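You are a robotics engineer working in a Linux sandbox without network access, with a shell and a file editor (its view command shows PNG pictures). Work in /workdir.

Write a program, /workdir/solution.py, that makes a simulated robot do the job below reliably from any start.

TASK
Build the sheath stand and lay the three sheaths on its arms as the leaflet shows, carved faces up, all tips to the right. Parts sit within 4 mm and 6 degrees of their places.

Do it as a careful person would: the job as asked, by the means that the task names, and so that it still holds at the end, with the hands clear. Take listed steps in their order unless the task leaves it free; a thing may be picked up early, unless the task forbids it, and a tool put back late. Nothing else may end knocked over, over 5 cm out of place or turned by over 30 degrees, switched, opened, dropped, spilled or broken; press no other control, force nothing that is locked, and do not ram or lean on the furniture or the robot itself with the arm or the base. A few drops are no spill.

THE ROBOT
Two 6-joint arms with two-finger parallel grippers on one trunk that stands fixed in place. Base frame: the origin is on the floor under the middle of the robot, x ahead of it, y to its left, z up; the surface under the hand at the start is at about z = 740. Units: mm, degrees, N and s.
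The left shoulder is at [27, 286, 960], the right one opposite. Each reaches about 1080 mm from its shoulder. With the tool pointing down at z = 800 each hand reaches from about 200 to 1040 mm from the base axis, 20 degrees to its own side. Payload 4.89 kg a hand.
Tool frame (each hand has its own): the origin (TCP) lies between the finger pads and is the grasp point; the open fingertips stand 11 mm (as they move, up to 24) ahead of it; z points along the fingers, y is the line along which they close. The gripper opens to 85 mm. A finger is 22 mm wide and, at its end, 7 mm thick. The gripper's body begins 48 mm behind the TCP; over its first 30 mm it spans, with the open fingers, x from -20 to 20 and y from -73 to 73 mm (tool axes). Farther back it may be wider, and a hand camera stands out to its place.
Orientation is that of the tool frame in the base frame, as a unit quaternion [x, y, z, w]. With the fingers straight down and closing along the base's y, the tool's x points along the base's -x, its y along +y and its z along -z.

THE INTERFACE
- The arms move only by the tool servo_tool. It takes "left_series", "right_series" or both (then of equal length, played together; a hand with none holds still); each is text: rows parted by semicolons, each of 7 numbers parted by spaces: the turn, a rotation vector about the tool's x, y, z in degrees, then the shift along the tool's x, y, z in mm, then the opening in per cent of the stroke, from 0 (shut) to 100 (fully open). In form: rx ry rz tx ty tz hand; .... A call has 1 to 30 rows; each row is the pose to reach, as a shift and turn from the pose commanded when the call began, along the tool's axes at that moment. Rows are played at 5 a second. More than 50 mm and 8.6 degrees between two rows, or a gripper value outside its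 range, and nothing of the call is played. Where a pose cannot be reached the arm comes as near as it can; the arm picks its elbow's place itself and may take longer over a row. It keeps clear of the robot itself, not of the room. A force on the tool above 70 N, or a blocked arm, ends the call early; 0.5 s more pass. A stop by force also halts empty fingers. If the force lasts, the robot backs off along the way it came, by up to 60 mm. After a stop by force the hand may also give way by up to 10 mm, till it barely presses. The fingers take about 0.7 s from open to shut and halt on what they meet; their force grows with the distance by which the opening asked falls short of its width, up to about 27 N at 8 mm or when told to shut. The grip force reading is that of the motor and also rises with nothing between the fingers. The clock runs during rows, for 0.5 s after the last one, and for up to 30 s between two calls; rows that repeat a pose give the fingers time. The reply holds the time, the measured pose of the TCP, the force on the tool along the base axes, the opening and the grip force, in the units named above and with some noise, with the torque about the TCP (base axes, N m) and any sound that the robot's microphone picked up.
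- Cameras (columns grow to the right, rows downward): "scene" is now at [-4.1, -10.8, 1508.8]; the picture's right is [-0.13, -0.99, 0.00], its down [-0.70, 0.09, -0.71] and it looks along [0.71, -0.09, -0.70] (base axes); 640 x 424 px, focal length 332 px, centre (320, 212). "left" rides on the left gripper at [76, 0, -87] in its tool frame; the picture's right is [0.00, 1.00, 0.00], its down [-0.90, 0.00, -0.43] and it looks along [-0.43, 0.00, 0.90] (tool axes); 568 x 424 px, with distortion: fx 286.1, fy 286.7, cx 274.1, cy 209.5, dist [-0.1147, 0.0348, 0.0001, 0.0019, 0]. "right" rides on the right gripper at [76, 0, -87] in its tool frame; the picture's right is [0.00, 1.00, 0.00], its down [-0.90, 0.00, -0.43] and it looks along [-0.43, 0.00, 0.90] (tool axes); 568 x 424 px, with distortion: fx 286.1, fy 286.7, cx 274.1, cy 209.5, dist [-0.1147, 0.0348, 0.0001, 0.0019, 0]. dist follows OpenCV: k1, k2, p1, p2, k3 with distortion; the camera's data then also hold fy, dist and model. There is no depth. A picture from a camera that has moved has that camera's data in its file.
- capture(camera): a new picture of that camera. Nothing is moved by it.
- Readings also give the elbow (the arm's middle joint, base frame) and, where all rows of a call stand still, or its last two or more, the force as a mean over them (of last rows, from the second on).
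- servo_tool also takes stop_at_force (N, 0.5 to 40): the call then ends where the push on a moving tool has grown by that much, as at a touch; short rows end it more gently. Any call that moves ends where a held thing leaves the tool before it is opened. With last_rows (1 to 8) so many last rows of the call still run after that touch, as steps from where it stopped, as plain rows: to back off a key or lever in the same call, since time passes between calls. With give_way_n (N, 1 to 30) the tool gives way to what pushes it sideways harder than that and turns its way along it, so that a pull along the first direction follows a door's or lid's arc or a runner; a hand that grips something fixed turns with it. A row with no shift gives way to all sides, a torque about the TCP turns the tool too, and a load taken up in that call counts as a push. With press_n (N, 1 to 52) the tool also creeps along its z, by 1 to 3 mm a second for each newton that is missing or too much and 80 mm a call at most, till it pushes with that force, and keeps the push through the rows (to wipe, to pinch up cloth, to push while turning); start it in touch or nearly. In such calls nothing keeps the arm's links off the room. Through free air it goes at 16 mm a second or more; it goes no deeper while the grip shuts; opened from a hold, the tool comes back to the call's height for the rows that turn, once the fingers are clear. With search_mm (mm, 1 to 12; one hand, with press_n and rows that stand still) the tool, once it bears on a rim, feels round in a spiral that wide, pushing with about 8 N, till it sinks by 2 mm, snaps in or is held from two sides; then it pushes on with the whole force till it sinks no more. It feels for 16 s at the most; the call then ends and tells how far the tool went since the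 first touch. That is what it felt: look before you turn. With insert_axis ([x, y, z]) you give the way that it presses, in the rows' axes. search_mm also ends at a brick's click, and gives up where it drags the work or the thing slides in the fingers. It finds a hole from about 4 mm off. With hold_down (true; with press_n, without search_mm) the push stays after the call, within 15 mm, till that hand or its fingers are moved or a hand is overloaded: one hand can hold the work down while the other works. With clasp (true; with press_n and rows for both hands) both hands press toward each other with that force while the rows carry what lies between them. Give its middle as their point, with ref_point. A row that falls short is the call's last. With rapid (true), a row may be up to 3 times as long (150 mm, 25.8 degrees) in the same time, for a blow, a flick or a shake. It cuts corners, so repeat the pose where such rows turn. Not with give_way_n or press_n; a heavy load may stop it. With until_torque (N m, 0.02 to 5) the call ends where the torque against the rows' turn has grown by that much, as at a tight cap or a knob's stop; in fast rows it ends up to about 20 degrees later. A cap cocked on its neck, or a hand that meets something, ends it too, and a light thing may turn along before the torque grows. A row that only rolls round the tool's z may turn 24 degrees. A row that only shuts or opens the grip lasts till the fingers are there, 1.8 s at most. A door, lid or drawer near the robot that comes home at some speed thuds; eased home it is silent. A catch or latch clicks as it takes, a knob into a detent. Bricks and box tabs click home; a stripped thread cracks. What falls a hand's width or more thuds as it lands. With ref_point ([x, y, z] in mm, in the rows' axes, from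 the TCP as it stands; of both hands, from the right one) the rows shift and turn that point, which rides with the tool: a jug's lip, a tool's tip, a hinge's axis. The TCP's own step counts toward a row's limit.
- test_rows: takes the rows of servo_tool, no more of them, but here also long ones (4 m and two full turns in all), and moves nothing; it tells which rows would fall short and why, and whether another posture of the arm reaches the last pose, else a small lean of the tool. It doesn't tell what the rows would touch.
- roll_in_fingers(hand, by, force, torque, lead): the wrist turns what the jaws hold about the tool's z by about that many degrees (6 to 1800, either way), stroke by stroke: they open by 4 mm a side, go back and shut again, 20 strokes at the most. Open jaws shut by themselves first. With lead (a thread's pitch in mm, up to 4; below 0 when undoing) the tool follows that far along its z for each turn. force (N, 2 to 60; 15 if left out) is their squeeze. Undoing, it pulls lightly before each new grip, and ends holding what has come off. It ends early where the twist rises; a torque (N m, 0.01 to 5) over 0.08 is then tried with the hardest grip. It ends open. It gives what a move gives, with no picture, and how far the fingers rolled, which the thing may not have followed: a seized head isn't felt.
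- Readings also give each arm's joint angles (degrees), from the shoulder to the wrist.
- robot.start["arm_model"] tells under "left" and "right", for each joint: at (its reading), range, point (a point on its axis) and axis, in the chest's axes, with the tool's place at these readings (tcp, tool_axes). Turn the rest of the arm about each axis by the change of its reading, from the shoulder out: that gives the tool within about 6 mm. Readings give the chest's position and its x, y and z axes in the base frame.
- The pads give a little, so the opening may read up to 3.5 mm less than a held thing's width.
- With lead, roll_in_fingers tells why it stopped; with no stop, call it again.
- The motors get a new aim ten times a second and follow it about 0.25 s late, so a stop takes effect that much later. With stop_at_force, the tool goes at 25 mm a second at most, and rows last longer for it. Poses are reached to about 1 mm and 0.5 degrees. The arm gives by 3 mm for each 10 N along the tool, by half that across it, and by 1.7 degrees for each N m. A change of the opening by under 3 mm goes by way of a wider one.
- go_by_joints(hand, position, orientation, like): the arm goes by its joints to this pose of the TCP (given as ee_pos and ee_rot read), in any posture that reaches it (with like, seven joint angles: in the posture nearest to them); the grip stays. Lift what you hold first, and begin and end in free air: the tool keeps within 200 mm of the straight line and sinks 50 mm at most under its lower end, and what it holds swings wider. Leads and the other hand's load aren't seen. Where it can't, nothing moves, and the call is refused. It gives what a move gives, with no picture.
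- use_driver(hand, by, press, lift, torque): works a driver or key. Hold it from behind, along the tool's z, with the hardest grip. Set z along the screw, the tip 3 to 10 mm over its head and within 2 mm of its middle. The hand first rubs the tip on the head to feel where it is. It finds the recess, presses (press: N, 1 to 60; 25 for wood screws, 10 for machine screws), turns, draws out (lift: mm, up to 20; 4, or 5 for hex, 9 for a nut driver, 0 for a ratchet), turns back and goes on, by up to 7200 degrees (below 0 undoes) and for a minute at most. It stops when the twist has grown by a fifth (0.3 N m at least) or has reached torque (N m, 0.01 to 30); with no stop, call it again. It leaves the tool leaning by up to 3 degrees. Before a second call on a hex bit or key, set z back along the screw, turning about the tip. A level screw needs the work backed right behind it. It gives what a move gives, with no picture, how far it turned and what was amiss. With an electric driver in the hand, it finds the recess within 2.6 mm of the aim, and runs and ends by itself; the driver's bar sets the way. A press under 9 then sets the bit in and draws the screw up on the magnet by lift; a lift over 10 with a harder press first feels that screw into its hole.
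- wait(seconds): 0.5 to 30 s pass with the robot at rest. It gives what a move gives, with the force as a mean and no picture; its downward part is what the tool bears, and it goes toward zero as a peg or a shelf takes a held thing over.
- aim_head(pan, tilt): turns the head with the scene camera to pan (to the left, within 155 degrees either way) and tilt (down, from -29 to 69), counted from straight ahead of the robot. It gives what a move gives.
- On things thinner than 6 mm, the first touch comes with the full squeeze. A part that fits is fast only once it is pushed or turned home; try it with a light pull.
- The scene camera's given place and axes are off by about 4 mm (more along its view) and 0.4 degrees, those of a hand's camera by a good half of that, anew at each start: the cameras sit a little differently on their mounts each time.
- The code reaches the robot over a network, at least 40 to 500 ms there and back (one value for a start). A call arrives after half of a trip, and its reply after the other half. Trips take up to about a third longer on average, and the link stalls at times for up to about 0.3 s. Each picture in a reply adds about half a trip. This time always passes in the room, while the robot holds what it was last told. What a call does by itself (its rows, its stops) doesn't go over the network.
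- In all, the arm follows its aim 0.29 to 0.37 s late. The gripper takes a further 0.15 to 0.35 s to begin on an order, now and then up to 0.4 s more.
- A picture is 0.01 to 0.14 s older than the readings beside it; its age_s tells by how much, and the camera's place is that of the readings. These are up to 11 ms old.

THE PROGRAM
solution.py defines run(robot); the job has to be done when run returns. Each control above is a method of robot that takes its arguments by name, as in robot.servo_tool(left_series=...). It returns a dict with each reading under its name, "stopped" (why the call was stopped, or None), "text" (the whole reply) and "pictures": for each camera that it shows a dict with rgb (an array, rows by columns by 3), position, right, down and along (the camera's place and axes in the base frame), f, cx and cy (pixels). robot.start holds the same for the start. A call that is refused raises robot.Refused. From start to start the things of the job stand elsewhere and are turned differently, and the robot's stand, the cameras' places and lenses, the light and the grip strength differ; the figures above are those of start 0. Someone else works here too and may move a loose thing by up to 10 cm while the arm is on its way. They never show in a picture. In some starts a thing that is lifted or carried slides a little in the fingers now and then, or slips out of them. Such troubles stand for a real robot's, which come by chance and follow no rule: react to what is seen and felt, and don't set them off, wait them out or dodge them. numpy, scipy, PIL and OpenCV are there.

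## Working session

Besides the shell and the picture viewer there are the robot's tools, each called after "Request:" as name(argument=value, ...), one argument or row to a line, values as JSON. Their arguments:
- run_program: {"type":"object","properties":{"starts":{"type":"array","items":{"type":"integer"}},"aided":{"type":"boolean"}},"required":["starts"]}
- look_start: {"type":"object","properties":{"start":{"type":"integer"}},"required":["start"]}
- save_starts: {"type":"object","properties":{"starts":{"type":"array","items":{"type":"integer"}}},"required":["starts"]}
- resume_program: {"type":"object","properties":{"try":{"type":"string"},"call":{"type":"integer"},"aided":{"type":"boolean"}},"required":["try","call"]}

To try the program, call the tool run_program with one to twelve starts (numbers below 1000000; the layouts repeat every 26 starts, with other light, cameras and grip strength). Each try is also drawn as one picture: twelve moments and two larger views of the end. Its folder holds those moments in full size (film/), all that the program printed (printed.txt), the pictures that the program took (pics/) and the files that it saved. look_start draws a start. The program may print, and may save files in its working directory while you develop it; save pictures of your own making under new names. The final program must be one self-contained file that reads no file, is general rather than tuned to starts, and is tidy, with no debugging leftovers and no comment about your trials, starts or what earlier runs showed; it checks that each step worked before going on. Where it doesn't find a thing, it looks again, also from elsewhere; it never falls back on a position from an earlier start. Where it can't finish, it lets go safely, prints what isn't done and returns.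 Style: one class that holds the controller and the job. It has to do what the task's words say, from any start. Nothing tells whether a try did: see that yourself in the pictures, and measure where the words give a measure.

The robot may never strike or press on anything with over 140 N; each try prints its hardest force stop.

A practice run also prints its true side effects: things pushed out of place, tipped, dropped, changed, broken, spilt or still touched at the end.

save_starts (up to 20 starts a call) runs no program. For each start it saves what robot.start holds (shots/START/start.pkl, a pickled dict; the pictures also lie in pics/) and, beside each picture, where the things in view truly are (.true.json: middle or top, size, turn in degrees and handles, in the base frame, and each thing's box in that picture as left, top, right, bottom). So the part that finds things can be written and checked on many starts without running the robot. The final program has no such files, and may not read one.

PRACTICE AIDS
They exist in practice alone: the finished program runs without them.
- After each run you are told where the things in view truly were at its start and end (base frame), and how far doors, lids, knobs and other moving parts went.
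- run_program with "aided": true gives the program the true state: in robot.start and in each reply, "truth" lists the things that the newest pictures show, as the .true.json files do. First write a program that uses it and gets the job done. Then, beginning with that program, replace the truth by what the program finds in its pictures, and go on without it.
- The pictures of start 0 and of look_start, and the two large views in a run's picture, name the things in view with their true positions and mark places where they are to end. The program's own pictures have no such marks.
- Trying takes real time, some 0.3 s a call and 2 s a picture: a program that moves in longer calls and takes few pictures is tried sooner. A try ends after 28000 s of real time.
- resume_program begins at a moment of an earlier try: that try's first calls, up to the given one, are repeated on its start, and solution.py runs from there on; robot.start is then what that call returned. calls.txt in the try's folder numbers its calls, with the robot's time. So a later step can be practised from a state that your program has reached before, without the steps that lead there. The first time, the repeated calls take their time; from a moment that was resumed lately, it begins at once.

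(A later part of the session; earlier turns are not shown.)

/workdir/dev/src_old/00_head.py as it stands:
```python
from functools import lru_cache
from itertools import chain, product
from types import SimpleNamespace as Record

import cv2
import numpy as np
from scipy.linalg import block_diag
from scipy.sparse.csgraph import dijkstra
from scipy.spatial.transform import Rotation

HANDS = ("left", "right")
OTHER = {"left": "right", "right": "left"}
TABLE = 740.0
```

```bash
cd /workdir && cat src/00_head.py src/10_geom.py src/20_shapes.py src/25_robot.py
```

```text
from contextlib import suppress
from functools import lru_cache
from itertools import chain, islice, product
from types import SimpleNamespace as Record

import cv2
import numpy as np
from scipy.linalg import block_diag
from scipy.sparse.csgraph import dijkstra
from scipy.spatial.transform import Rotation

HANDS = ("left", "right")
OTHER = {"left": "right", "right": "left"}
TABLE = 740.0


# ---------------------------------------------------------------- poses and boxes

EX, EY, EZ = np.eye(3)


def unit(v):
    v = np.asarray(v, float)
    return v / np.maximum(np.linalg.norm(v, axis=-1, keepdims=True), 1e-9)


def pose(shift=(0, 0, 0), turn=(0, 0, 0)):
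    """4x4 pose from a shift and a rotation vector in degrees (or a 3x3 matrix)."""
    T = np.eye(4)
    turn = np.asarray(turn, float)
    T[:3, :3] = turn if turn.ndim == 2 else cv2.Rodrigues(np.radians(turn))[0]
    T[:3, 3] = shift
    return T


def inverse(T):
    return np.linalg.inv(T)


def turn_of(T):
    """Rotation vector of a pose, in degrees."""
    return Rotation.from_matrix(T[..., :3, :3]).as_rotvec(degrees=True)


def apart(A, B):
    """Distance and angle between two poses."""
    D = inverse(A) @ B
    return np.linalg.norm(D[..., :3, 3], axis=-1), np.linalg.norm(turn_of(D), axis=-1)


def shifted(T, shift):
    """The pose moved along the base axes."""
    T = T.copy()
    T[..., :3, 3] += shift
    return T


def between(A, B, share):
    """The pose that lies the given share of the way from A to B."""
    R = A[:3, :3] @ pose(turn=turn_of(inverse(A) @ B) * share)[:3, :3]
    return pose(A[:3, 3] + (B[:3, 3] - A[:3, 3]) * share, R)


def facing(z, y, at=(0, 0, 0)):
    """Pose with the given z axis and a y axis as near as can be to the given one."""
    z = unit(z)
    y = unit(y - z * np.dot(y, z))
    return pose(at, np.column_stack([np.cross(y, z), y, z]))


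def heading(degrees):
    return np.array([np.cos(np.radians(degrees)), np.sin(np.radians(degrees)), 0.0])


def carry(T, points):
    return points @ T[:3, :3].T + T[:3, 3]


def box(x, y, z, T=np.eye(4)):
    """A box from its ranges, as a 3x5 array: axes, middle, half sizes."""
    span = np.array([x, y, z], float)
    return np.column_stack([T[:3, :3], carry(T, span.mean(1)), np.abs(span[:, 1] - span[:, 0]) / 2])


def bar(a, b, half_x, half_thick):
    """A box from a to b, which lie in a plane of constant x."""
    a, b = np.asarray(a, float), np.asarray(b, float)
    T = facing(b - a, np.cross(b - a, EX), a)
    return box((-half_x, half_x), (-half_thick, half_thick), (0, np.linalg.norm(b - a)), T)


def drum(radius, z, T=np.eye(4)):
    """Three boxes that together are close to a cylinder about z."""
    return [box((-radius, radius), (-.55 * radius, .55 * radius), z, T @ pose(turn=EZ * a))
            for a in (0, 60, 120)]


def placed(T, boxes):
    """Boxes (k, 3, 5) carried by one pose, or by each of several: (..., k, 3, 5)."""
    out = T[..., None, :3, :3] @ boxes
    out[..., 3] += T[..., None, :3, 3]
    out[..., 4] = boxes[..., 4]
    return out


def corners_of(boxes):
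    signs = np.array(list(product((-1, 1), repeat=3)))
    return boxes[:, None, :, 3] + (signs * boxes[:, None, :, 4]) @ boxes[:, :, :3].transpose(0, 2, 1)


def separation(a, b):
    """Gap between the boxes of each pair along their best separating axis; below 0 if they overlap."""
    ax, bx = a[:, :, :3].transpose(0, 2, 1), b[:, :, :3].transpose(0, 2, 1)
    crossed = np.cross(ax[:, :, None], bx[:, None]).reshape(-1, 9, 3)
    length = np.linalg.norm(crossed, axis=2, keepdims=True)
    axes = np.concatenate([ax, bx, np.where(length > 1e-3, crossed / (length + 1e-12), ax[:, :1])], 1)
    extent = np.abs(axes @ a[:, :, :3]) @ a[:, :, 4:] + np.abs(axes @ b[:, :, :3]) @ b[:, :, 4:]
    return (np.abs(axes @ (a[:, :, 3:4] - b[:, :, 3:4])) - extent)[..., 0].max(1)


def gaps(movers, fixed, limit=30.0):
    """Least gap, up to the limit, between each set of boxes (n, k, 3, 5) and the fixed boxes."""
    result = np.full(len(movers), float(limit))
    if not len(fixed) or not len(movers):
        return result
    flat = movers.reshape(-1, 3, 5)
    extents = [(np.abs(b[:, :, :3]) @ b[:, :, 4:])[..., 0] for b in (flat, fixed)]
    near = np.ones((len(flat), len(fixed)), bool)
    for k in range(3):
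        near &= (np.abs(flat[:, k, 3, None] - fixed[:, k, 3])
                 < extents[0][:, k, None] + extents[1][:, k] + limit)
    i, j = np.nonzero(near)
    for s in range(0, len(i), 20000):
        ii, jj = i[s:s + 20000], j[s:s + 20000]
        np.minimum.at(result, ii // movers.shape[1], separation(flat[ii], fixed[jj]))
    return result


def hidden(points, eye, boxes, grow=0.0):
    """Which points have a box between themselves and the eye."""
    if not len(boxes) or not len(points):
        return np.zeros(len(points), bool)
    axes, half = boxes[:, :, :3], np.maximum(boxes[:, None, :, 4] + grow, 0.1)
    start = (eye - boxes[:, None, :, 3]) @ axes
    ray = (points - eye) @ axes
    ray = np.where(np.abs(ray) < 1e-9, 1e-9, ray)
    one, two = (-half - start) / ray, (half - start) / ray
    enter, leave = np.minimum(one, two).max(2), np.maximum(one, two).min(2)
    return ((enter < leave) & (enter < 1) & (enter > 0)).any(0)


# ---------------------------------------------------------------- the kit

SMOOTH, RIDGE, GROOVE = 0, 1, 2
POST_X, POST_Y = 75.0, 28.0         # the mortises on the base: x to the right, y to the back
DOWEL_Y = -12.0                     # on an upright, from its middle
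HOLES_Z = (-47.0, 8.0, 63.0)
BANDS = (-.862, -.34, .164, .762)   # on a sheath, in half lengths from its middle
ARCS = ((-.64, 16.5), (-.5, -16.5), (-.17, 16.5), (0, -16.5), (.345, 16.5), (.5, -16.5))
ROUNDING = .28                      # how far a square edge is eased off on each face


def loft(rings, crease=50.0):
    """Edges of a solid made of polygons stacked along their normal: (from, to, normal, normal, kind)."""
    rings = np.asarray(rings, float)
    axis = unit(rings[-1].mean(0) - rings[0].mean(0))
    if np.cross(rings[0], np.roll(rings[0], -1, 0)).sum(0) @ axis < 0:
        rings = rings[:, ::-1]
    ahead = np.roll(rings, -1, 1)
    sides = unit(np.cross(ahead[1:] - rings[:-1], rings[1:] - ahead[:-1]))
    cap = np.broadcast_to(axis, sides[:1].shape)
    faces = np.concatenate([-cap, sides, cap])
    found = []
    for a, b, n, m in chain(
            zip(*(v.reshape(-1, 3) for v in (rings, ahead, faces[:-1], faces[1:]))),
            zip(*(v.reshape(-1, 3) for v in (rings[:-1], rings[1:], sides, np.roll(sides, 1, 1))))):
        sharp = n @ m < np.cos(np.radians(crease))
        found.append((a, b, n, m, SMOOTH if not sharp else RIDGE if np.cross(n, m) @ (b - a) < 0 else GROOVE))
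    return found


def prism(outline, axis, half):
    """Edges of a polygon, given in the other two axes, drawn out along an axis."""
    return loft([np.insert(np.array(outline, float), axis, side, axis=1) for side in (-half, half)], 25)


def lathe(profile, at=(0, 0, 0), sides=16):
    """Edges of a round solid about z, from (radius, z) pairs."""
    return loft([[heading(360 * k / sides) * r + EZ * z + at for k in range(sides)] for r, z in profile], 70)


def rim(middle, u, v):
    """Edges round a rectangular hole with half sides u and v, in a face that looks along u x v."""
    middle, u, v = (np.asarray(w, float) for w in (middle, u, v))
    corners = [middle + u + v, middle - u + v, middle - u - v, middle + u - v]
    normal = unit(np.cross(u, v))
    return [(corners[k - 1], corners[k], normal, normal, RIDGE) for k in range(4)]


def shape(stuff, edges, boxes, step, rests, pinches, core=None, balance=(0, 0, 0), folds=1):
    """A part's model.

    rests: the part's axes that can point up when it lies on the table.
    pinches: (closing axis, width, points between the fingers).
    core: boxes inside the part, where its boxes stand out beyond its edges.
    folds: in how many ways it can be turned about its z and stay the same.
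    """
    rows = []
    for a, b, n, m, sharpness in edges:
        length = np.linalg.norm(b - a)
        count = max(1, int(round(length / step)))
        start = a - (n + m) * ROUNDING * (sharpness == RIDGE and abs(n @ m) < .5)
        rows += [[*(start + (b - a) * (k + .5) / count), *unit(b - a), *n, *m, sharpness, length / count / step]
                 for k in range(count)]
    rows, boxes = np.array(rows), np.array(boxes)
    corners = corners_of(boxes).reshape(-1, 3)
    return Record(stuff=stuff, points=rows[:, :3], along=rows[:, 3:6], normals=(rows[:, 6:9], rows[:, 9:12]),
                  sharpness=rows[:, 12], share=np.minimum(rows[:, 13], 1), boxes=boxes, corners=corners,
                  core=boxes if core is None else np.array(core), half=np.abs(corners).max(0),
                  rests=rests, pinches=pinches, balance=np.array(balance, float),
                  twins=np.array([pose(turn=EZ * 360 * k / folds) for k in range(folds)]))


def base_shape():
    edges = prism([(-125, -70), (125, -70), (125, 70), (-125, 70)], 2, 14)
    for x in (-POST_X, POST_X):
        edges += rim((x, POST_Y, 14), EX * 10.4, EY * 20.4)
    boxes = [box((-125, 125), (-70, 7.6), (-14, 14)), box((-125, 125), (48.4, 70), (-14, 14)),
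             box((-125, 125), (7.6, 48.4), (-14, -6))]
    boxes += [box(x, (7.6, 48.4), (-6, 14)) for x in ((-125, -85.4), (-64.6, 64.6), (85.4, 125))]
    points = [(x, POST_Y, z) for x in (-105.2, 105.2) for z in (10, 12.5)]
    return shape("oak", edges, boxes, 5, [EZ], [(EX, 39.6, points)], core=[box((-125, 125), (-70, 70), (-14, 14))],
                 balance=(0, POST_Y, 0))


def upright_shape():
    edges = prism([(-20, -112), (20, -112), (20, -93), (27, -93), (27, 101.6), (20.4, 101.6), (20.4, 88.6),
                   (7.8, 88.6), (7.8, 101.6), (-27, 101.6), (-27, -93), (-20, -93)], 0, 10)
    edges += lathe([(4, 101.6), (4, 111), (2.5, 113)], EY * DOWEL_Y, 12)
    for z in HOLES_Z:
        edges += rim((0, -27, z), EX * 5.3, EZ * 6.5)
    boxes = [box((-10, 10), (-20, 20), (-113, -93)), box((-10, 10), (-27, 27), (-93, 88.6)),
             box((-10, 10), (-27, 7.6), (88.6, 101.6)), box((-10, 10), (20.4, 27), (88.6, 101.6)),
             box((-3, 3), (DOWEL_Y - 3, DOWEL_Y + 3), (101.6, 113))]
    points = [(0, 0, z) for z in range(-60, 61, 15)]
    return shape("oak", edges, boxes, 3, [EX, -EX, EY, -EY], [(EY, 54, points), (EX, 20, points)])


def rail_shape():
    side = [(110, 13), (110, -13), (85.7, -13), (85.7, 0), (64.3, 0), (64.3, -13)]
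    edges = prism(side + [(-x, z) for x, z in side[::-1]], 1, 6)
    boxes = [box((-110, 110), (-6, 6), (0, 13))]
    boxes += [box(x, (-6, 6), (-13, 0)) for x in ((-110, -85.7), (-64.3, 64.3), (85.7, 110))]
    points = [(x, 0, 0) for x in range(-45, 46, 15)]
    return shape("oak", edges, boxes, 3, [EZ, -EZ, EY], [(EY, 12, points), (EZ, 26, points)], folds=2)


def arm_shape():
    edges = prism([(42.7, -11.5), (42.7, .3), (-32.3, .3), (-37.2, 11.2), (-42.7, 11.2), (-42.7, -5),
                   (-36.3, -11.5)], 0, 5)
    boxes = [box((-5, 5), (-36.3, 42.7), (-11.5, .3)), box((-5, 5), (-42.7, -36.3), (-5, 11.2))]
    points = [(0, y, -5.6) for y in (-20, -10, 0, 15, 30)]
    return shape("rosewood", edges, boxes, 2, [EZ, EX, -EX], [(EX, 10, points), (EZ, 12, points)],
                 balance=(0, -3, -5))


def finial_shape():
    edges = lathe([(11, -14.5), (10.9, -6.6), (8.5, -1.5), (10.8, 3.6), (10.7, 7.4), (7.4, 12), (1, 14.5)],
                  sides=24)
    return shape("brass", edges, drum(11, (-14.5, 14)), 2, [EZ, EX], [(EY, 22, [(0, 0, 0)])],
                 core=[box((-5, 5), (-5, 5), (-14, 12))], folds=12)


def sheath_shape(stuff, half):
    """A sheath with its tip toward +x and its carved face toward +z."""
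    sections = np.array([(-half, 21.7, 9.7), (half - 34.5, 14.5, 9.3), (half - 17, 10.8, 9), (half, 3.4, 4.7)])

    def breadth(x):
        return np.interp(x, sections[:, 0], sections[:, 1])

    rings = [[(x, sy * (w - c * (1 - np.cos(a))), sz * (t - c * (1 - np.sin(a))))
              for sy, sz in ((1, 1), (-1, 1), (-1, -1), (1, -1)) for a in np.radians([0, 45, 90][::sy * sz])]
             for x, w, t in sections for c in [min(3.5, w / 4)]]
    edges = loft(rings, 60)
    for band, side, out in product(BANDS, (-5, 5), (1, -1)):
        x = half * band + side
        edges += [(*np.array([(x, s * (breadth(x) - 4), 9.8 * out) for s in (-1, 1)]), EZ * out, EZ * out, RIDGE),
                  (*np.array([(x, (breadth(x) + .2) * out, z) for z in (-6, 6)]), EY * out, EY * out, RIDGE)]
    cuts = np.r_[np.linspace(-half, half - 34.5, 6), half - 17, half]
    boxes = [box(x, (-breadth(np.mean(x)), breadth(np.mean(x))), (-10, 10)) for x in zip(cuts, cuts[1:])]
    pinches = [(EY, 2 * breadth(x - 8), [(x, 0, 0)]) for x in range(-42, 19, 10)]
    pinches += [(EZ, 19, [(x, 0, 0) for x in range(-50, 51, 10)])]
    return shape(stuff, edges, boxes, 4, [EZ, -EZ], pinches, core=[box((-half, half - 30), (-12, 12), (-7, 7))],
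                 balance=(-12, 0, 0))


KIT = {"base": base_shape(), "upright": upright_shape(), "rail": rail_shape(), "arm": arm_shape(),
       "finial": finial_shape(), "dark sheath": sheath_shape("rosewood", 145),
       "red sheath": sheath_shape("red", 132.5), "pale sheath": sheath_shape("pale", 120)}


# ---------------------------------------------------------------- the robot's body

SHOULDER = np.array([60.0, 420.0, 960.0])       # of the left arm; the right one is its mirror image
UPPER_ARM, FOREARM, WRIST_SIDE, WRIST, TOOL = 425.0, 392.0, 134.0, 100.0, 242.0
JOINT_LOW = np.array([-80, -40, 17, 5, 14, -171])
JOINT_HIGH = np.array([80, 105, 150, 265, 145, 171])
MIRROR = {"left": np.eye(4), "right": np.diag([1.0, -1, 1, 1])}
STROKE = 85.0
CAMERA = facing((-.431, 0, .9024), np.array([-.9024, 0, -.431]), (76, 0, -87))


def fingertip(width):
    """How far the fingertips stand ahead of the TCP at this opening."""
    return np.sqrt(57.15 ** 2 - (width / 2 - 4.9) ** 2) - 32.6


@lru_cache(maxsize=None)
def gripper(width):
    """Boxes round a hand, in the tool's frame, at an opening in whole mm; the four of the fingers come first."""
    half, tip = width / 2, fingertip(width)
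    fingers, links = [], []
    for s in (1, -1):
        knee = (0, s * (57 + half * .2), -58 - half * .45)
        fingers += [box((-11, 11), (s * half, s * (half + 7)), (tip - 38, tip)),
                    box((-9, 9), (s * half, s * (half + 12)), (tip - 38, tip - 4))]
        links += [box((-14, 14), (s * (half + 1), s * (half + 28)), (tip - 51, tip - 38)),
                  bar((0, s * (half + 8), tip - 40), (0, s * 12.7, -77), 20, 7),
                  bar((0, s * (half + 24), tip - 43), knee, 14, 8), bar(knee, (0, s * 30, -82), 14, 8)]
    body = [box((-20, 20), (-24, 24), (-80, -47)), box((-20, 20), (-43, 43), (-95, -66)),
            box((-61, -30), (-19, 19), (-113, -76)), box((-22, 22), (-14, 14), (-24, 3), CAMERA),
            box((30, 70), (-12, 12), (-122, -98))]
    return np.array(fingers + links + body + drum(39, (-190, -84)) + drum(43, (-298, -190)))


def hand_boxes(width):
    return gripper(int(round(min(max(width, 0), STROKE))))


def joints(hand, T):
    """Joint angles (..., 6) for tool poses, with the elbow up; the elbow's is 0 where a pose is too far."""
    T = MIRROR[hand] @ T @ MIRROR[hand]
    z = T[..., :3, 2]
    wrist = T[..., :3, 3] - TOOL * z - SHOULDER
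    away = np.maximum(np.hypot(wrist[..., 0], wrist[..., 1]), WRIST_SIDE)
    pan = np.arctan2(wrist[..., 1], wrist[..., 0]) + np.arcsin(WRIST_SIDE / away)
    c, s = np.cos(pan), np.sin(pan)
    swing = np.arccos(np.clip(z[..., 0] * s - z[..., 1] * c, -1, 1))
    pitch = np.arctan2(-z[..., 0] * c - z[..., 1] * s, -z[..., 2])
    out = wrist[..., 0] * c + wrist[..., 1] * s - WRIST * np.cos(pitch)
    up = wrist[..., 2] + WRIST * np.sin(pitch)
    elbow = np.arccos(np.clip((out ** 2 + up ** 2 - UPPER_ARM ** 2 - FOREARM ** 2) / (2 * UPPER_ARM * FOREARM), -1, 1))
    lift = np.arctan2(out, up) - np.arctan2(FOREARM * np.sin(elbow), UPPER_ARM + FOREARM * np.cos(elbow))
    axis = np.stack([c * np.cos(pitch), s * np.cos(pitch), -np.sin(pitch)], -1)
    roll = np.arctan2((axis * T[..., :3, 1]).sum(-1), -(axis * T[..., :3, 0]).sum(-1))
    return np.degrees(np.stack([-pan, lift, elbow, lift + elbow - pitch, swing, -roll], -1))


def leeway(q):
    """Degrees that the tightest joint has left; below 0 where the pose is out of reach."""
    return np.minimum(q - JOINT_LOW, JOINT_HIGH - q).min(-1)


def posture(hand, q):
    """Tool poses (n, 4, 4) and boxes round the arm's links (n, 5, 3, 5) for joint angles (n, 6)."""
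    pan, lift, elbow, bend, swing, roll = np.radians(q).T[:, :, None]
    out, side = np.cos(pan) * EX - np.sin(pan) * EY, np.sin(pan) * EX + np.cos(pan) * EY
    upper, lower, axis = (np.sin(a) * out + np.cos(a) * EZ
                          for a in (lift, lift + elbow, lift + elbow - bend + np.pi / 2))
    at_elbow = SHOULDER + UPPER_ARM * upper
    at_wrist = at_elbow + FOREARM * lower
    z = np.sin(swing) * np.cross(side, axis) - np.cos(swing) * side
    x = -np.cos(roll) * axis + np.sin(roll) * np.cross(z, axis)
    T = np.tile(np.eye(4), (len(q), 1, 1))
    T[:, :3] = np.stack([x, np.cross(z, x), z, at_wrist - WRIST_SIDE * side + WRIST * axis + TOOL * z], -1)
    links = [(upper, SHOULDER + UPPER_ARM / 2 * upper - 138 * side, (55, 55, UPPER_ARM / 2)),
             (lower, at_elbow - 72 * side, (58, 130, 58)),
             (lower, at_elbow + FOREARM / 2 * lower - 7 * side, (42, 42, FOREARM / 2)),
             (axis, at_wrist - 20 * side, (41, 75, 41)), (axis, at_wrist - WRIST_SIDE * side, (41, 41, 54))]
    boxes = np.stack([np.stack([np.cross(side, along), side, along, middle, np.broadcast_to(half, middle.shape)], -1)
                      for along, middle, half in links], 1)
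    return MIRROR[hand] @ T @ MIRROR[hand], placed(MIRROR[hand], boxes)


def limb(hand, T, width):
    """Boxes round one arm and its hand."""
    return np.concatenate([placed(T, hand_boxes(width)), posture(hand, joints(hand, T[None]))[1][0]])
```

```bash
cd /workdir && cat src/30_vision.py; cat dev/dbg.py dev/logs.py dev/sum.py build.sh
```

```text
# ---------------------------------------------------------------- pictures

# Hues as (log red/green, log green/blue), counted from the table's own: the two ends of each one's range.
HUES = {"table": ((0, 0), (.01, .01)), "oak": ((.13, .13), (.22, .27)), "rosewood": ((.12, -.055), (.21, -.03)),
        "red": ((.38, .02), (.65, .08)), "pale": ((.02, .115), (.05, .17)), "brass": ((-.02, .3), (.25, 1.2)),
        "grey": ((-.13, -.11), (-.3, -.35))}
FAR = 560.0                         # what is farther from a camera is too small to judge
SEEK = (9, 7, 5, 4, 3, 2)           # how far, in pixels, each round of a fit looks for an edge
COLOUR_AXES = np.array([[.5, .6, .4], [1.8, -1.8, 0], [.5, .9, -1.4]], np.float32)


def hues_of(rgb):
    """For each pixel: log red/green, log green/blue and log brightness."""
    r, g, b = cv2.split(np.log(cv2.GaussianBlur(rgb.astype(np.float32), (0, 0), .7) + 4))
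    return np.dstack([r - g, g - b, g])


def commonest(hues, start, radii):
    """The densest hue near a first guess, with its brightness."""
    for radius in radii:
        near = np.linalg.norm(hues[:, :2] - start[:2], axis=1) < radius
        if near.sum() > 300:
            start = np.median(hues[near], axis=0)
    return start


def materials(hues, table):
    """For each material, a picture of how likely each pixel is to show it."""
    light = hues[..., 2] - table[2]
    u, v = hues[..., 0] - table[0] + .06 * light, hues[..., 1] - table[1] + .04 * light
    spread = .028 + .9 * np.exp(-hues[..., 2])
    odds = {}
    for name, (a, b) in HUES.items():
        du, dv = b[0] - a[0], b[1] - a[1]
        share = np.clip(((u - a[0]) * du + (v - a[1]) * dv) / (du * du + dv * dv), 0, 1)
        miss = np.hypot(u - a[0] - share * du, v - a[1] - share * dv) / spread
        odds[name] = (1 + miss * miss / 6) ** -4 * (.3 if name == "brass" else 1)
    odds["pale"] = odds["pale"] / (1 + np.exp(-(light + .25) * 8))
    total = sum(odds.values()) + 1e-3
    shares = {name: (p / total).astype(np.float32) for name, p in odds.items()}
    shares["paper"] = (shares["grey"] * (light > .1)).astype(np.float32)
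    return shares


def project(view, local):
    """Pixel places of points given in the camera's frame."""
    depth = np.maximum(local[..., 2], 1.0)
    x, y = local[..., 0] / depth, local[..., 1] / depth
    k1, k2, p1, p2, k3 = view.dist
    r = np.minimum(x * x + y * y, 3.0)
    gain = 1 + r * (k1 + r * (k2 + r * k3))
    return np.stack([(x * gain + 2 * p1 * x * y + p2 * (r + 2 * x * x)) * view.fx + view.cx,
                     (y * gain + 2 * p2 * x * y + p1 * (r + 2 * y * y)) * view.fy + view.cy], -1)


def within(view, pixels, margin=3):
    rows, columns = view.rgb.shape[:2]
    return ((pixels > margin) & (pixels < np.array([columns, rows]) - 1 - margin)).all(-1)


def sample(image, pixels):
    """The image's values at an (n, m) array of pixel places."""
    pixels = pixels.astype(np.float32)
    return cv2.remap(image, pixels[..., 0], pixels[..., 1], cv2.INTER_LINEAR, borderMode=cv2.BORDER_REPLICATE)


def edges_seen(model, T, eye, screens):
    """Indices of the edge points that show from the eye when the part stands at T, and how much would unscreened."""
    local = carry(inverse(T), eye)
    sight = unit(local - model.points)
    one, two = ((n * sight).sum(1) for n in model.normals)
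    most, least = np.maximum(one, two), np.minimum(one, two)
    outline = (most > 0) & (least <= 0)
    shown = np.select([model.sharpness == SMOOTH, model.sharpness == RIDGE],
                      [outline, outline & (most > .1) | (least > .15)], least > .15)
    index = np.nonzero(shown & (np.abs((model.along * sight).sum(1)) < .95))[0]
    index = index[~hidden(model.points[index], local, model.core, -0.4)]
    return index[~hidden(carry(T, model.points[index]), eye, screens, 0.5)], model.share[index].sum()


def edge_lines(view, model, T, index):
    """For edge points of a part at T in the camera's frame: where they show, how far each can be trusted,
    and how it moves across its edge with the part's and the camera's pose."""
    local = carry(T, model.points[index])
    pixels = project(view, local)
    along = unit(project(view, local + model.along[index] @ T[:3, :3].T) - pixels)
    normals = np.stack([-along[:, 1], along[:, 0]], 1)
    pull = ((project(view, local + np.eye(3)[:, None] * .1) - pixels) * normals).sum(2).T * 10
    own = pull @ T[:3, :3]
    inside = within(view, pixels) & (local[:, 2] > 30) & (local[:, 2] < FAR)
    return Record(pixels=pixels, normals=normals, share=model.share[index] * inside,
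                  blur=np.hypot(1, .5 * view.fx / np.maximum(local[:, 2], 30)),
                  by_part=np.hstack([own, np.radians(np.cross(model.points[index], own))]),
                  by_camera=-np.hstack([pull, np.radians(np.cross(local, pull))]))


def nearest_edges(view, pixels, normals, reach):
    """Offset along each normal to the likeliest edge in the picture, and how clear that edge is."""
    steps = np.arange(-reach - 1.5, reach + 1.75, 0.5)
    line = pixels[:, None] + normals[:, None] * steps[:, None]
    side = np.stack([normals[:, 1], -normals[:, 0]], 1)[:, None]
    profile = sum(sample(view.soft, line + side * k) for k in (-1, 0, 1)) / 3
    slope = np.linalg.norm(profile[:, 4:] - profile[:, :-4], axis=2)
    level = profile[..., :1].mean(1) + 30
    steps, before, here, after = steps[3:-3], slope[:, :-2], slope[:, 1:-1], slope[:, 2:]
    clear = np.where((here >= before) & (here > after), 1 - np.exp(-(here / level / 0.09) ** 2), 0)
    best = (clear * (here / level) ** .3 * np.exp(-(steps / reach) ** 2)).argmax(1)
    pick = np.arange(len(best)), best
    bend = np.minimum(before[pick] - 2 * here[pick] + after[pick], -1e-6)
    return steps[best] + np.clip((before[pick] - after[pick]) / bend / 4, -.3, .3), clear[pick]


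def outline_mask(view, boxes):
    """Picture mask of what the boxes cover."""
    mask = np.zeros(view.rgb.shape[:2], np.uint8)
    if len(boxes):
        for local in carry(inverse(view.T), corners_of(boxes)):
            if local[:, 2].min() > 8:
                hull = cv2.convexHull(np.round(project(view, local) * 4).astype(np.int32))
                cv2.fillConvexPoly(mask, hull, 1, shift=2)
    return mask


def in_sight(view, pixels, screens, margin=3):
    """Which pixel places are in the picture, and clear of the robot and the screens."""
    blind = cv2.dilate(outline_mask(view, np.concatenate([screens, view.body])), np.ones((margin, margin), np.uint8))
    return within(view, pixels, margin) & (sample(blind, pixels) == 0)


def plan_view(views, stuff, grid, screens):
    """How surely each point of a level grid shows the material (-1 to 1; 0 where no picture sees it)."""
    total, weights = np.zeros(grid.shape[:2]), np.zeros(grid.shape[:2])
    for view in views:
        local = carry(inverse(view.T), grid)
        pixels = project(view, local)
        seen = in_sight(view, pixels, screens) & (local[..., 2] > 30)
        weight = seen * ((view.T[2, 3] - grid[0, 0, 2]) / np.linalg.norm(local, axis=-1)) ** 4
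        total += weight * (2 * sample(view.stuff[stuff], pixels) - 1)
        weights += weight
    return (total / (weights + .01)).astype(np.float32)


def matches(evidence, cell, half, count):
    """The best places for a rectangle on a plan view: (score, row, column, heading)."""
    reach = int(np.hypot(*half) / cell) + 7
    i, j = np.mgrid[-reach:reach + 1, -reach:reach + 1] * cell
    best, turns = np.full(evidence.shape, -9.0), np.zeros(evidence.shape)
    for turn in np.arange(0, 180, 5) if half[0] > 1.5 * half[1] else [0]:
        c, s, _ = heading(turn)
        beyond = np.maximum(np.abs(i * c + j * s) - half[0], np.abs(j * c - i * s) - half[1])
        inner, outer = beyond < 0, (beyond > 4) & (beyond < 11)
        kernel = (inner / inner.sum() - .5 * outer / outer.sum()).astype(np.float32)
        score = cv2.filter2D(evidence, -1, kernel, borderType=cv2.BORDER_CONSTANT) / 1.5
        turns[score > best] = turn
        best = np.maximum(best, score)
    found = []
    for _ in range(count):
        row, column = np.unravel_index(best.argmax(), best.shape)
        found.append((best[row, column], row, column, turns[row, column]))
        across, along = np.mgrid[:best.shape[0], :best.shape[1]]
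        c, s, _ = heading(turns[row, column])
        i, j = (across - row) * cell, (along - column) * cell
        best[(np.abs(i * c + j * s) < half[0]) & (np.abs(j * c - i * s) < half[1] + 8)] = -9
    return found


def lying(model, up, at, turn, level=TABLE):
    """Pose of a part that rests with one of its axes up and its longest level axis at a heading."""
    long = np.eye(3)[np.argmax(model.half * (np.abs(up) < .5))]
    T = facing(EZ, heading(turn)) @ inverse(facing(up, long))
    T[:3, 3] = at[0], at[1], level - (model.corners @ up).min()
    return T


def firmness(shifts, turns):
    """Weights for a fit, from how far each shift (mm) and turn (degrees) may well be off."""
    return np.diag(1 / np.concatenate([np.broadcast_to(shifts, 3), np.broadcast_to(turns, 3)]) ** 2.0)


def firmness_about(axis, along, across, about, tilt):
    """The same, for a thing that can go wrong in one way along an axis and in another across it."""
    one = np.outer(axis, axis)
    weights = np.zeros((6, 6))
    weights[:3, :3] = one / along ** 2 + (np.eye(3) - one) / across ** 2
    weights[3:, 3:] = one / about ** 2 + (np.eye(3) - one) / tilt ** 2
    return weights


def resting(T):
    """Fit weights for a part that lies on the table."""
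    return firmness_about(T[2, :3], .03, 30, 20, .03)


def fit(guesses, views, reaches, mount_weights=np.eye(12) * 1e7):
    """Moves each guess (model, T, firm, screens, hand) till its edges lie on those in the pictures.

    A guess with a hand has its T in that tool's frame. Each guess gets a score from 0 to 1, and the
    share of it that the best view shows. The mounts of the hand cameras are fitted too, as far as
    their weights allow; their corrections and new weights are returned.
    """
    mounts = {hand: np.eye(4) for hand in HANDS}
    firsts = np.array([*mounts.values()] + [guess.T for guess in guesses])
    for round_, reach in enumerate((*reaches, reaches[-1])):
        backs = inverse(np.array([*mounts.values()] + [guess.T for guess in guesses])) @ firsts
        normal = block_diag(mount_weights, *(guess.firm for guess in guesses))
        pull = normal @ np.hstack([backs[:, :3, 3], turn_of(backs)]).ravel()
        for k, guess in enumerate(guesses):
            agreeing, seen, guess.sight = 0.0, 3.0, 0.0
            if round_ % 3 == 0:
                guess.shown = {}
            for n, view in enumerate(views):
                eye = view.T @ mounts[view.hand]
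                T = view.tools[guess.hand] @ guess.T if guess.hand else guess.T
                if n not in guess.shown:
                    guess.shown[n] = edges_seen(guess.model, T, eye[:3, 3], np.concatenate([guess.screens, view.body]))
                index, whole = guess.shown[n]
                if len(index) < 4:
                    continue
                rows = edge_lines(view, guess.model, inverse(eye) @ T, index)
                offset, clear = nearest_edges(view, rows.pixels, rows.normals, reach)
                weight = clear * rows.share / rows.blur ** 2 / (1 + (offset * 3.5 / reach) ** 2) ** 2
                change = np.hstack([rows.by_camera, rows.by_part])
                slots = np.r_[np.arange(6) + 6 * HANDS.index(view.hand), np.arange(6) + 12 + 6 * k]
                normal[np.ix_(slots, slots)] += change.T @ (change * weight[:, None])
                pull[slots] += change.T @ (weight * offset)
                beside = rows.pixels[:, None] + rows.normals[:, None] * [[-1.5], [1.5]]
                own_stuff = sample(view.stuff[guess.model.stuff], beside).max(1)
                agreeing += rows.share @ (clear * np.exp(-(offset / rows.blur / 1.1) ** 2) * (.5 + .5 * own_stuff))
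                seen += rows.share.sum()
                guess.sight = max(guess.sight, rows.share.sum() / whole)
            guess.score = agreeing / seen
        if round_ < len(reaches):
            steps = [pose(step[:3], step[3:]) for step in np.linalg.solve(normal, pull).reshape(-1, 6)]
            mounts = {hand: mounts[hand] @ step for hand, step in zip(HANDS, steps)}
            for guess, step in zip(guesses, steps[2:]):
                guess.T = guess.T @ step
    return mounts, inverse(inverse(normal)[:12, :12])


def refit(guess, views, *rings):
    """The guess fitted close to where it is, unless it fits clearly better farther off.

    Each ring holds further poses to start from; it is tried only while the fit is poor.
    """
    rings = ([guess.T], *rings)
    fit([guess], views, (3, 3, 2, 2))
    for starts, enough in zip(rings, (1, .6, .48)):
        if guess.score < enough:
            rivals = [Record(**{**vars(guess), "T": T}) for T in starts]
            for k in range(0, len(rivals), 50):
                fit(rivals[k:k + 50], views, SEEK)
            best = max(rivals, key=lambda rival: rival.score)
            guess = best if best.score > guess.score + .06 else guess
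    return guess


def carved(view, model, T, screens):
    """Whether the face toward +z of a sheath at T shows its carved arcs; None if too little of it is seen."""
    half = model.half[0]
    grid = level_grid((20 - half, .7 * half), (-12, 12.1), .5, 9.7)
    x, y = grid[..., 0], grid[..., 1]
    pixels = project(view, carry(inverse(view.T) @ T, grid))
    grey = cv2.GaussianBlur(np.log(sample(view.rgb, pixels).sum(2) + 30.0), (0, 0), 1.6)
    marks = np.abs(cv2.Sobel(grey, -1, 0, 2))
    wood = in_sight(view, pixels, screens, 9) & (np.min([np.abs(x - half * band) for band in BANDS], 0) > 10)
    off = np.min([np.abs(np.hypot(x - half * along, y - across) - 15.2) for along, across in ARCS], 0)
    arcs, plain = marks[wood & (off < 1.5) & (np.abs(y) > 3)], marks[wood & (off > 3.5)]
    return arcs.mean() > 2.1 * plain.mean() if min(len(arcs), len(plain)) > 400 else None


def weights_from(view, eye, model, T, screens):
    """The fit weights that a picture from the eye's pose would give for a part at T."""
    rows = edge_lines(view, model, inverse(eye) @ T, edges_seen(model, T, eye[:3, 3], screens)[0])
    return rows.by_part.T @ (rows.by_part * (rows.share / rows.blur ** 2 / 2)[:, None])


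def doubt(weights, point):
    """How far a point of a part may well be off, in mm, under these fit weights."""
    change = np.hstack([np.eye(3), np.radians(np.cross(np.eye(3), point)).T])
    return np.sqrt(np.trace(change @ inverse(weights) @ change.T))


def make_view(picture, hand, mount, table, tools, body):
    """A picture made ready for fitting; its table hue is found anew, starting from the given one."""
    axes = Rotation.from_matrix(np.column_stack([picture[k] for k in ("right", "down", "along")])).as_matrix()
    view = Record(hand=hand, rgb=picture["rgb"], T=pose(picture["position"], axes) @ mount, tools=tools, body=body,
                  fx=picture["f"], fy=picture.get("fy", picture["f"]), cx=picture["cx"], cy=picture["cy"],
                  dist=picture.get("dist", np.zeros(5)))
    view.soft = cv2.GaussianBlur(view.rgb.astype(np.float32), (0, 0), .6) @ COLOUR_AXES.T
    hues = hues_of(view.rgb)
    local = carry(inverse(view.T), level_grid((680, 1060), (-540, 540), 5.0))
    pixels = project(view, local)
    on_table = sample(hues, pixels)[within(view, pixels) & (local[..., 2] > 30)]
    view.table = (commonest(on_table, np.median(on_table, axis=0), (.1, .06, .04, .03)) if table is None
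                  else commonest(on_table, table, (.04, .03)))
    view.stuff = materials(hues, view.table)
    return view


def level_grid(x, y, cell, level=TABLE):
    return np.stack(np.meshgrid(np.arange(*x, cell), np.arange(*y, cell), [level], indexing="ij"), -1)[:, :, 0]


def find_leaflet(views):
    """Pose of the middle of the leaflet's lower edge, with x leading away behind it, or None."""
    grid = level_grid((850, 1300), (-600, 600), 3.0)
    paper = cv2.blur(plan_view(views, "paper", grid, np.zeros((0, 3, 5))), (5, 3)) > 0
    rows = paper.argmax(0)
    edge = grid[rows, np.arange(len(rows))][paper.any(0)]
    best, found = 40, None
    for turn in np.arange(-30, 31, .5):
        away = edge @ heading(turn)
        on_line = np.abs(away - away[:, None]) < 3
        if len(edge) and on_line.sum(1).max() > best:
            points = edge[on_line[on_line.sum(1).argmax()]]
            best, found = len(points), pose(np.percentile(points, (2, 98), axis=0).mean(0), EZ * turn)
    return found


def find_lying(model, views, screens, wanted, rests, region):
    """Guesses for parts of one kind that lie on the table, the best first; screens hide what is known."""
    guesses, cell = [], 2.0 if model.half.max() < 50 else 3.0
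    for axis in dict.fromkeys(np.abs(up).argmax() for up in rests):
        grid = level_grid(*region, cell, TABLE + 1.2 * model.half[axis])
        half = np.sort(np.delete(model.half, axis))[::-1]
        for score, row, column, turn in matches(plan_view(views, model.stuff, grid, screens), cell, half, wanted + 2):
            if score < .2:
                break
            at = grid[row, column]
            turns = turn + np.arange(0, 360, 180 if half[0] > 1.5 * half[1] or axis == 2 else 30)
            ways = [lying(model, up, at + heading(way) * slide, way) for up in rests if up[axis] for way in turns
                    for slide in ((0,) if half[0] < 115 else (-9, 0, 9))]
            ways = [Record(model=model, T=T, firm=resting(T), screens=screens, hand=None) for T in ways]
            fit(ways, sorted(views, key=lambda view: -sight_of(view, at))[:3], SEEK)
            guesses += ways
    chosen = []
    for guess in sorted(guesses, key=lambda guess: -guess.score):
        taken = [placed(other.T, model.boxes) for other in chosen] + [screens]
        if guess.sight > .3 and gaps(placed(guess.T, model.boxes)[None], np.concatenate(taken))[0] > -3:
            chosen.append(guess)
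    return chosen[:wanted]


def sight_of(view, point):
    """How well a view shows a point: 0 if not at all, more from nearer and nearer the picture's middle."""
    local = carry(inverse(view.T), point)
    shown = within(view, project(view, local), 15) and not hidden(point[None], view.T[:3, 3], view.body)[0]
    return shown * max(local[2], 0) ** 2 / np.linalg.norm(local) ** 3

import pickle,time,traceback
def say(*a): print(*a,flush=True)
np.set_printoptions(precision=2,suppress=True,linewidth=250)
_fit=fit
LAST=Record(guesses=[])
def fit(guesses,*a,**k):
    r=_fit(guesses,*a,**k);LAST.guesses=guesses;return r
_refit=refit
def refit(*a):
    g=_refit(*a);LAST.best=g.score;return g
_carved=carved
def carved(*a):
    r=_carved(*a);say('     carved',r);return r
def scores(): return ' '.join([f'{g.score:.2f}/{g.sight:.1f}' for g in LAST.guesses if g.sight>.3][:6])
class Tap:
    def __init__(s,robot): s.r=robot;s.start=robot.start;s.Refused=robot.Refused;s.n=0;s.last=None
    def __getattr__(s,name):
        def call(**k):
            s.n+=1;r=getattr(s.r,name)(**k)
            if name=='capture': s.last=r
            return r
        return call
class Dbg(StandBuilder):
    def __init__(s,robot):
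        s.truth=[];s.k=0;super().__init__(Tap(robot))
    def at(s): return f"[{s.reply['t']:.0f}s c{s.robot.n} v{s.k} cpu{time.process_time():.0f}]"
    def view(s,hand):
        v=super().view(hand);r=s.robot.last;s.truth=r.get('truth') or [];s.k+=1
        pickle.dump(dict(picture=r['pictures'][hand],hand=hand,truth=r.get('truth'),t=s.reply['t'],snap=snapshot(s),call=s.robot.n),open('log.pkl','ab'))
        return v
    def advance(s):
        pickle.dump(dict(call=s.robot.n,snap=snapshot(s),v=s.k),open('marks.pkl','ab'))
        try: super().advance()
        except (RuntimeError,s.robot.Refused) as e:
            say('!!!',s.at(),e,[f.name for f in traceback.extract_tb(e.__traceback__)][1:],scores());raise
    def survey(s):
        super().survey();say('survey',s.at(),'missing',[p.name for p in s.missing()],'mounts',*[np.r_[M[:3,3],turn_of(M)] for M in s.mounts.values()],'leaflet',s.room[0][:,3])
    def mount(s,step):
        say('MOUNT',step.name,step.seat[:3,3],s.at());super().mount(step)
    def set_down(s,part,goals):
        say('SET DOWN',part.name,s.at());super().set_down(part,goals)
        if part.T is not None: say('   down at',part.T[:3,3],turn_of(part.T),scores());s.tell(part)
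    def slide_base(s,plan):
        say('SLIDE',plan.move,plan.hand,s.at());super().slide_base(plan)
        if s.base.T is not None: say('   slid to',s.base.T[:3,3],turn_of(s.base.T),'wanted',plan.poses[-1][:3,3],turn_of(plan.poses[-1]),scores());s.tell(s.base)
    def rock_in(s,part,step,aim):
        super().rock_in(part,step,aim);D=inverse(s.frame_of(step)@step.seat)@part.T;say('     rocked',D[:3,3],s.reply['stopped'] and 'STOP')
    def close_on(s,hand,part,place,grip,width):
        say('  close',hand,part.name,s.at(),'grip',grip[:3,3],grip[:3,2],grip[:3,1],scores());s.tell(part)
        super().close_on(hand,part,place,grip,width);say('     width',s.width[hand],'want',round(width,1),'F',s.reply[hand+'_contact_force'])
    def push(s,hand,shift,force,mm=1.5):
        a=s.tool[hand];r=super().push(hand,shift,force,mm)
        if r or np.linalg.norm(shift)<26: say('     push',round(np.linalg.norm(shift),1),'went',round(apart(a,s.tool[hand])[0],1),'STOP' if r else '','F',s.reply[hand+'_contact_force'])
        return r
    def check_hold(s,part,views):
        a=part.held;r=super().check_hold(part,views);say('     hold',r,f'{LAST.best:.2f}','moved',(inverse(a)@part.held)[:3,3],turn_of(inverse(a)@part.held));return r
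    def align(s,part,step):
        super().align(part,step);D=inverse(s.frame_of(step)@step.seat)@part.T
        say('   align',s.at(),scores(),'part',D[:3,3],turn_of(D));s.tell(part)
    def inspect(s,steps,views):
        super().inspect(steps,views);say('   inspect',s.at(),scores())
        for st in steps:
            p=s.sitter(st)
            if p: say('     ',p.name,p.sits,getattr(p,'miss',np.zeros(0)).ravel(),turn_of(inverse(s.base.T@p.seat)@p.T));s.tell(p,True)
    def lose(s,part):
        say('   LOST',part.name,s.at(),scores());super().lose(part)
    def tell(s,part,seat=False):
        near=[t for t in s.truth if part.name.split()[0] in t['name'].split() and np.linalg.norm(part.T[:3,3]-t['centre'])<25]
        for t in sorted(near,key=lambda t:np.linalg.norm(part.T[:3,3]-t['centre']))[:1]:
            extra=[]
            for b in s.truth:
                if seat and b['name']=='stand base': extra=['true off seat',carry(inverse(pose(b['centre'],EZ*b['yaw'])),np.array(t['centre'],float))-part.seat[:3,3],'dyaw',t['yaw']-b['yaw']]
            say('        truth-mine',t['centre']-part.T[:3,3],'tilt',t['tilt'],*extra)
def records(path):
    L=[]
    with open(path,'rb') as h:
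        while True:
            try: L.append(pickle.load(h))
            except EOFError: return L
def restore(robot,run,call):
    import glob
    d=sorted(glob.glob(f'/workdir/runs/{run}*'))[-1]
    m=[m for m in records(d+'/marks.pkl') if m['call']==call][-1];e=records(d+'/log.pkl')[0]
    if 'left_ee_pos' not in robot.start: robot.start=robot.wait(seconds=.5)
    b=apply_snapshot(Dbg(robot),m['snap']);b.read(robot.start);b.robot.n=call
    b.lens=make_view(e['picture'],e['hand'],np.eye(4),None,b.tool,b.arm('left'))
    return b
def run(robot): Dbg(robot).run()
exec(open('/workdir/dev/load.py').read());exec(open('/workdir/dev/snap.py').read())
def load(run,name='log'):
    f=sorted(glob.glob(f'/workdir/runs/{run}*/{name}.pkl'))[-1];L=[]
    with open(f,'rb') as h:
        while True:
            try: x=pickle.load(h)
            except EOFError: break
            L+=x if isinstance(x,list) else [x]
    return L
def V(e,mount=None):
    s=e['snap'];h=e['hand']
    return make_view(e['picture'],h,s['mounts'][h] if mount is None else mount,s['table_hue'][h],s['tool'],np.concatenate([limb(k,s['tool'][k],s['width'][k]) for k in HANDS]))
class Fake:
    def __init__(s,snap):
        s.start={}
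        for h in HANDS: s.start.update({h+'_ee_pos':snap['tool'][h][:3,3],h+'_ee_rot':Rotation.from_matrix(snap['tool'][h][:3,:3]).as_quat(),h+'_grip_width':snap['width'][h],h+'_contact_force':[0,0,0]})
def state(e): return apply_snapshot(StandBuilder(Fake(e['snap'])),e['snap'])
def draw(v,items,scale=2,gain=1.2,crop=None):
    im=cv2.resize(np.clip(v.rgb[:,:,::-1]*gain,0,255).astype('u1'),None,fx=scale,fy=scale,interpolation=cv2.INTER_CUBIC)
    for model,T,screens in items:
        i=edges_seen(model,T,v.T[:3,3],np.concatenate([screens,v.body]))[0]
        if not len(i): continue
        for p in (project(v,carry(inverse(v.T)@T,model.points[i]))+.5)*scale-.5:
            if np.abs(p).max()<9999: cv2.circle(im,(int(round(p[0])),int(round(p[1]))),0 if scale<2 else 1,(0,255,0),-1)
    return im
def show(b,v,**k): return draw(v,[(p.model,p.T,b.things(p)) for p in b.parts if p.T is not None],**k)
def sheet(ims,n,name='a'):
    ims=list(ims)
    while len(ims)%n: ims.append(ims[0]*0)
    cv2.imwrite(f'/workdir/v/{name}.png',np.vstack([np.hstack(ims[i:i+n]) for i in range(0,len(ims),n)]))
def lines(v,segs,at,half=55,scale=9,gain=1.1):
    im=cv2.resize(np.clip((v.rgb[:,:,::-1]/255.)**.6*255*gain,0,255).astype('u1'),None,fx=scale,fy=scale,interpolation=cv2.INTER_CUBIC)
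    for T,a,b in segs:
        Q=carry(inverse(v.T)@T,np.linspace(a,b,8))
        if Q[:,2].min()<10: continue
        P=(project(v,Q)+.5)*scale-.5
        cv2.polylines(im,[np.round(P*8).astype(np.int32)],False,(0,255,0),1,cv2.LINE_AA,3)
    c=np.clip(project(v,carry(inverse(v.T),at)),half,np.array([568,424])-half).astype(int)
    return im[(c[1]-half)*scale:(c[1]+half)*scale,(c[0]-half)*scale:(c[0]+half)*scale]
def segs_of(v,model,T,screens):
    i=edges_seen(model,T,v.T[:3,3],np.concatenate([screens,v.body]))[0]
    return [(T,model.points[k]-model.along[k]*.6,model.points[k]+model.along[k]*.6) for k in i]
"""python3 dev/sum.py RUN : troubles and true end errors of each start of a run"""
import sys,glob,re
for d in sorted(glob.glob(f'/workdir/runs/{sys.argv[1]}_*'),key=lambda d:int(d.split('start')[1])):
    t=open(d+'/printed.txt').read();L=t.splitlines()
    tries=[len(re.findall(r'push [12]\d\.\d went \d\.\d STOP',s)) for s in t.split('MOUNT ')[1:] if s.split()[0] in('arm','upright','finial')]
    print('==',d.split('/')[-1],L[-1][:80],'| retries',''.join(str(k) if k<10 else f'({k})' for k in tries),'rocks',t.count('rocked'))
    for l in L:
        if re.match(r'(!!!|   LOST|Traceback|\w*Error)',l) or re.match(r' +hold False| +carved (False|None)',l) or re.match(r'      [a-z ]+ False',l): print('    ',l[:int(sys.argv[2]) if len(sys.argv)>2 else 170])
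        m=re.match(r' +hold True (\S+) moved \[(.*?)\] \[(.*?)\]',l)
        if m and (max(abs(float(x)) for x in m[2].split())>4 or max(abs(float(x)) for x in m[3].split())>5): print('    ',l.strip())
#!/bin/sh
# ./build.sh            final file;  ./build.sh dbg [extra.py]   with logging
cd /workdir; cat src/*.py > solution.py
[ "$1" = dbg ] && cat dev/snap.py dev/dbg.py $2 >> solution.py
python3 -m py_compile solution.py && rm -rf __pycache__
```

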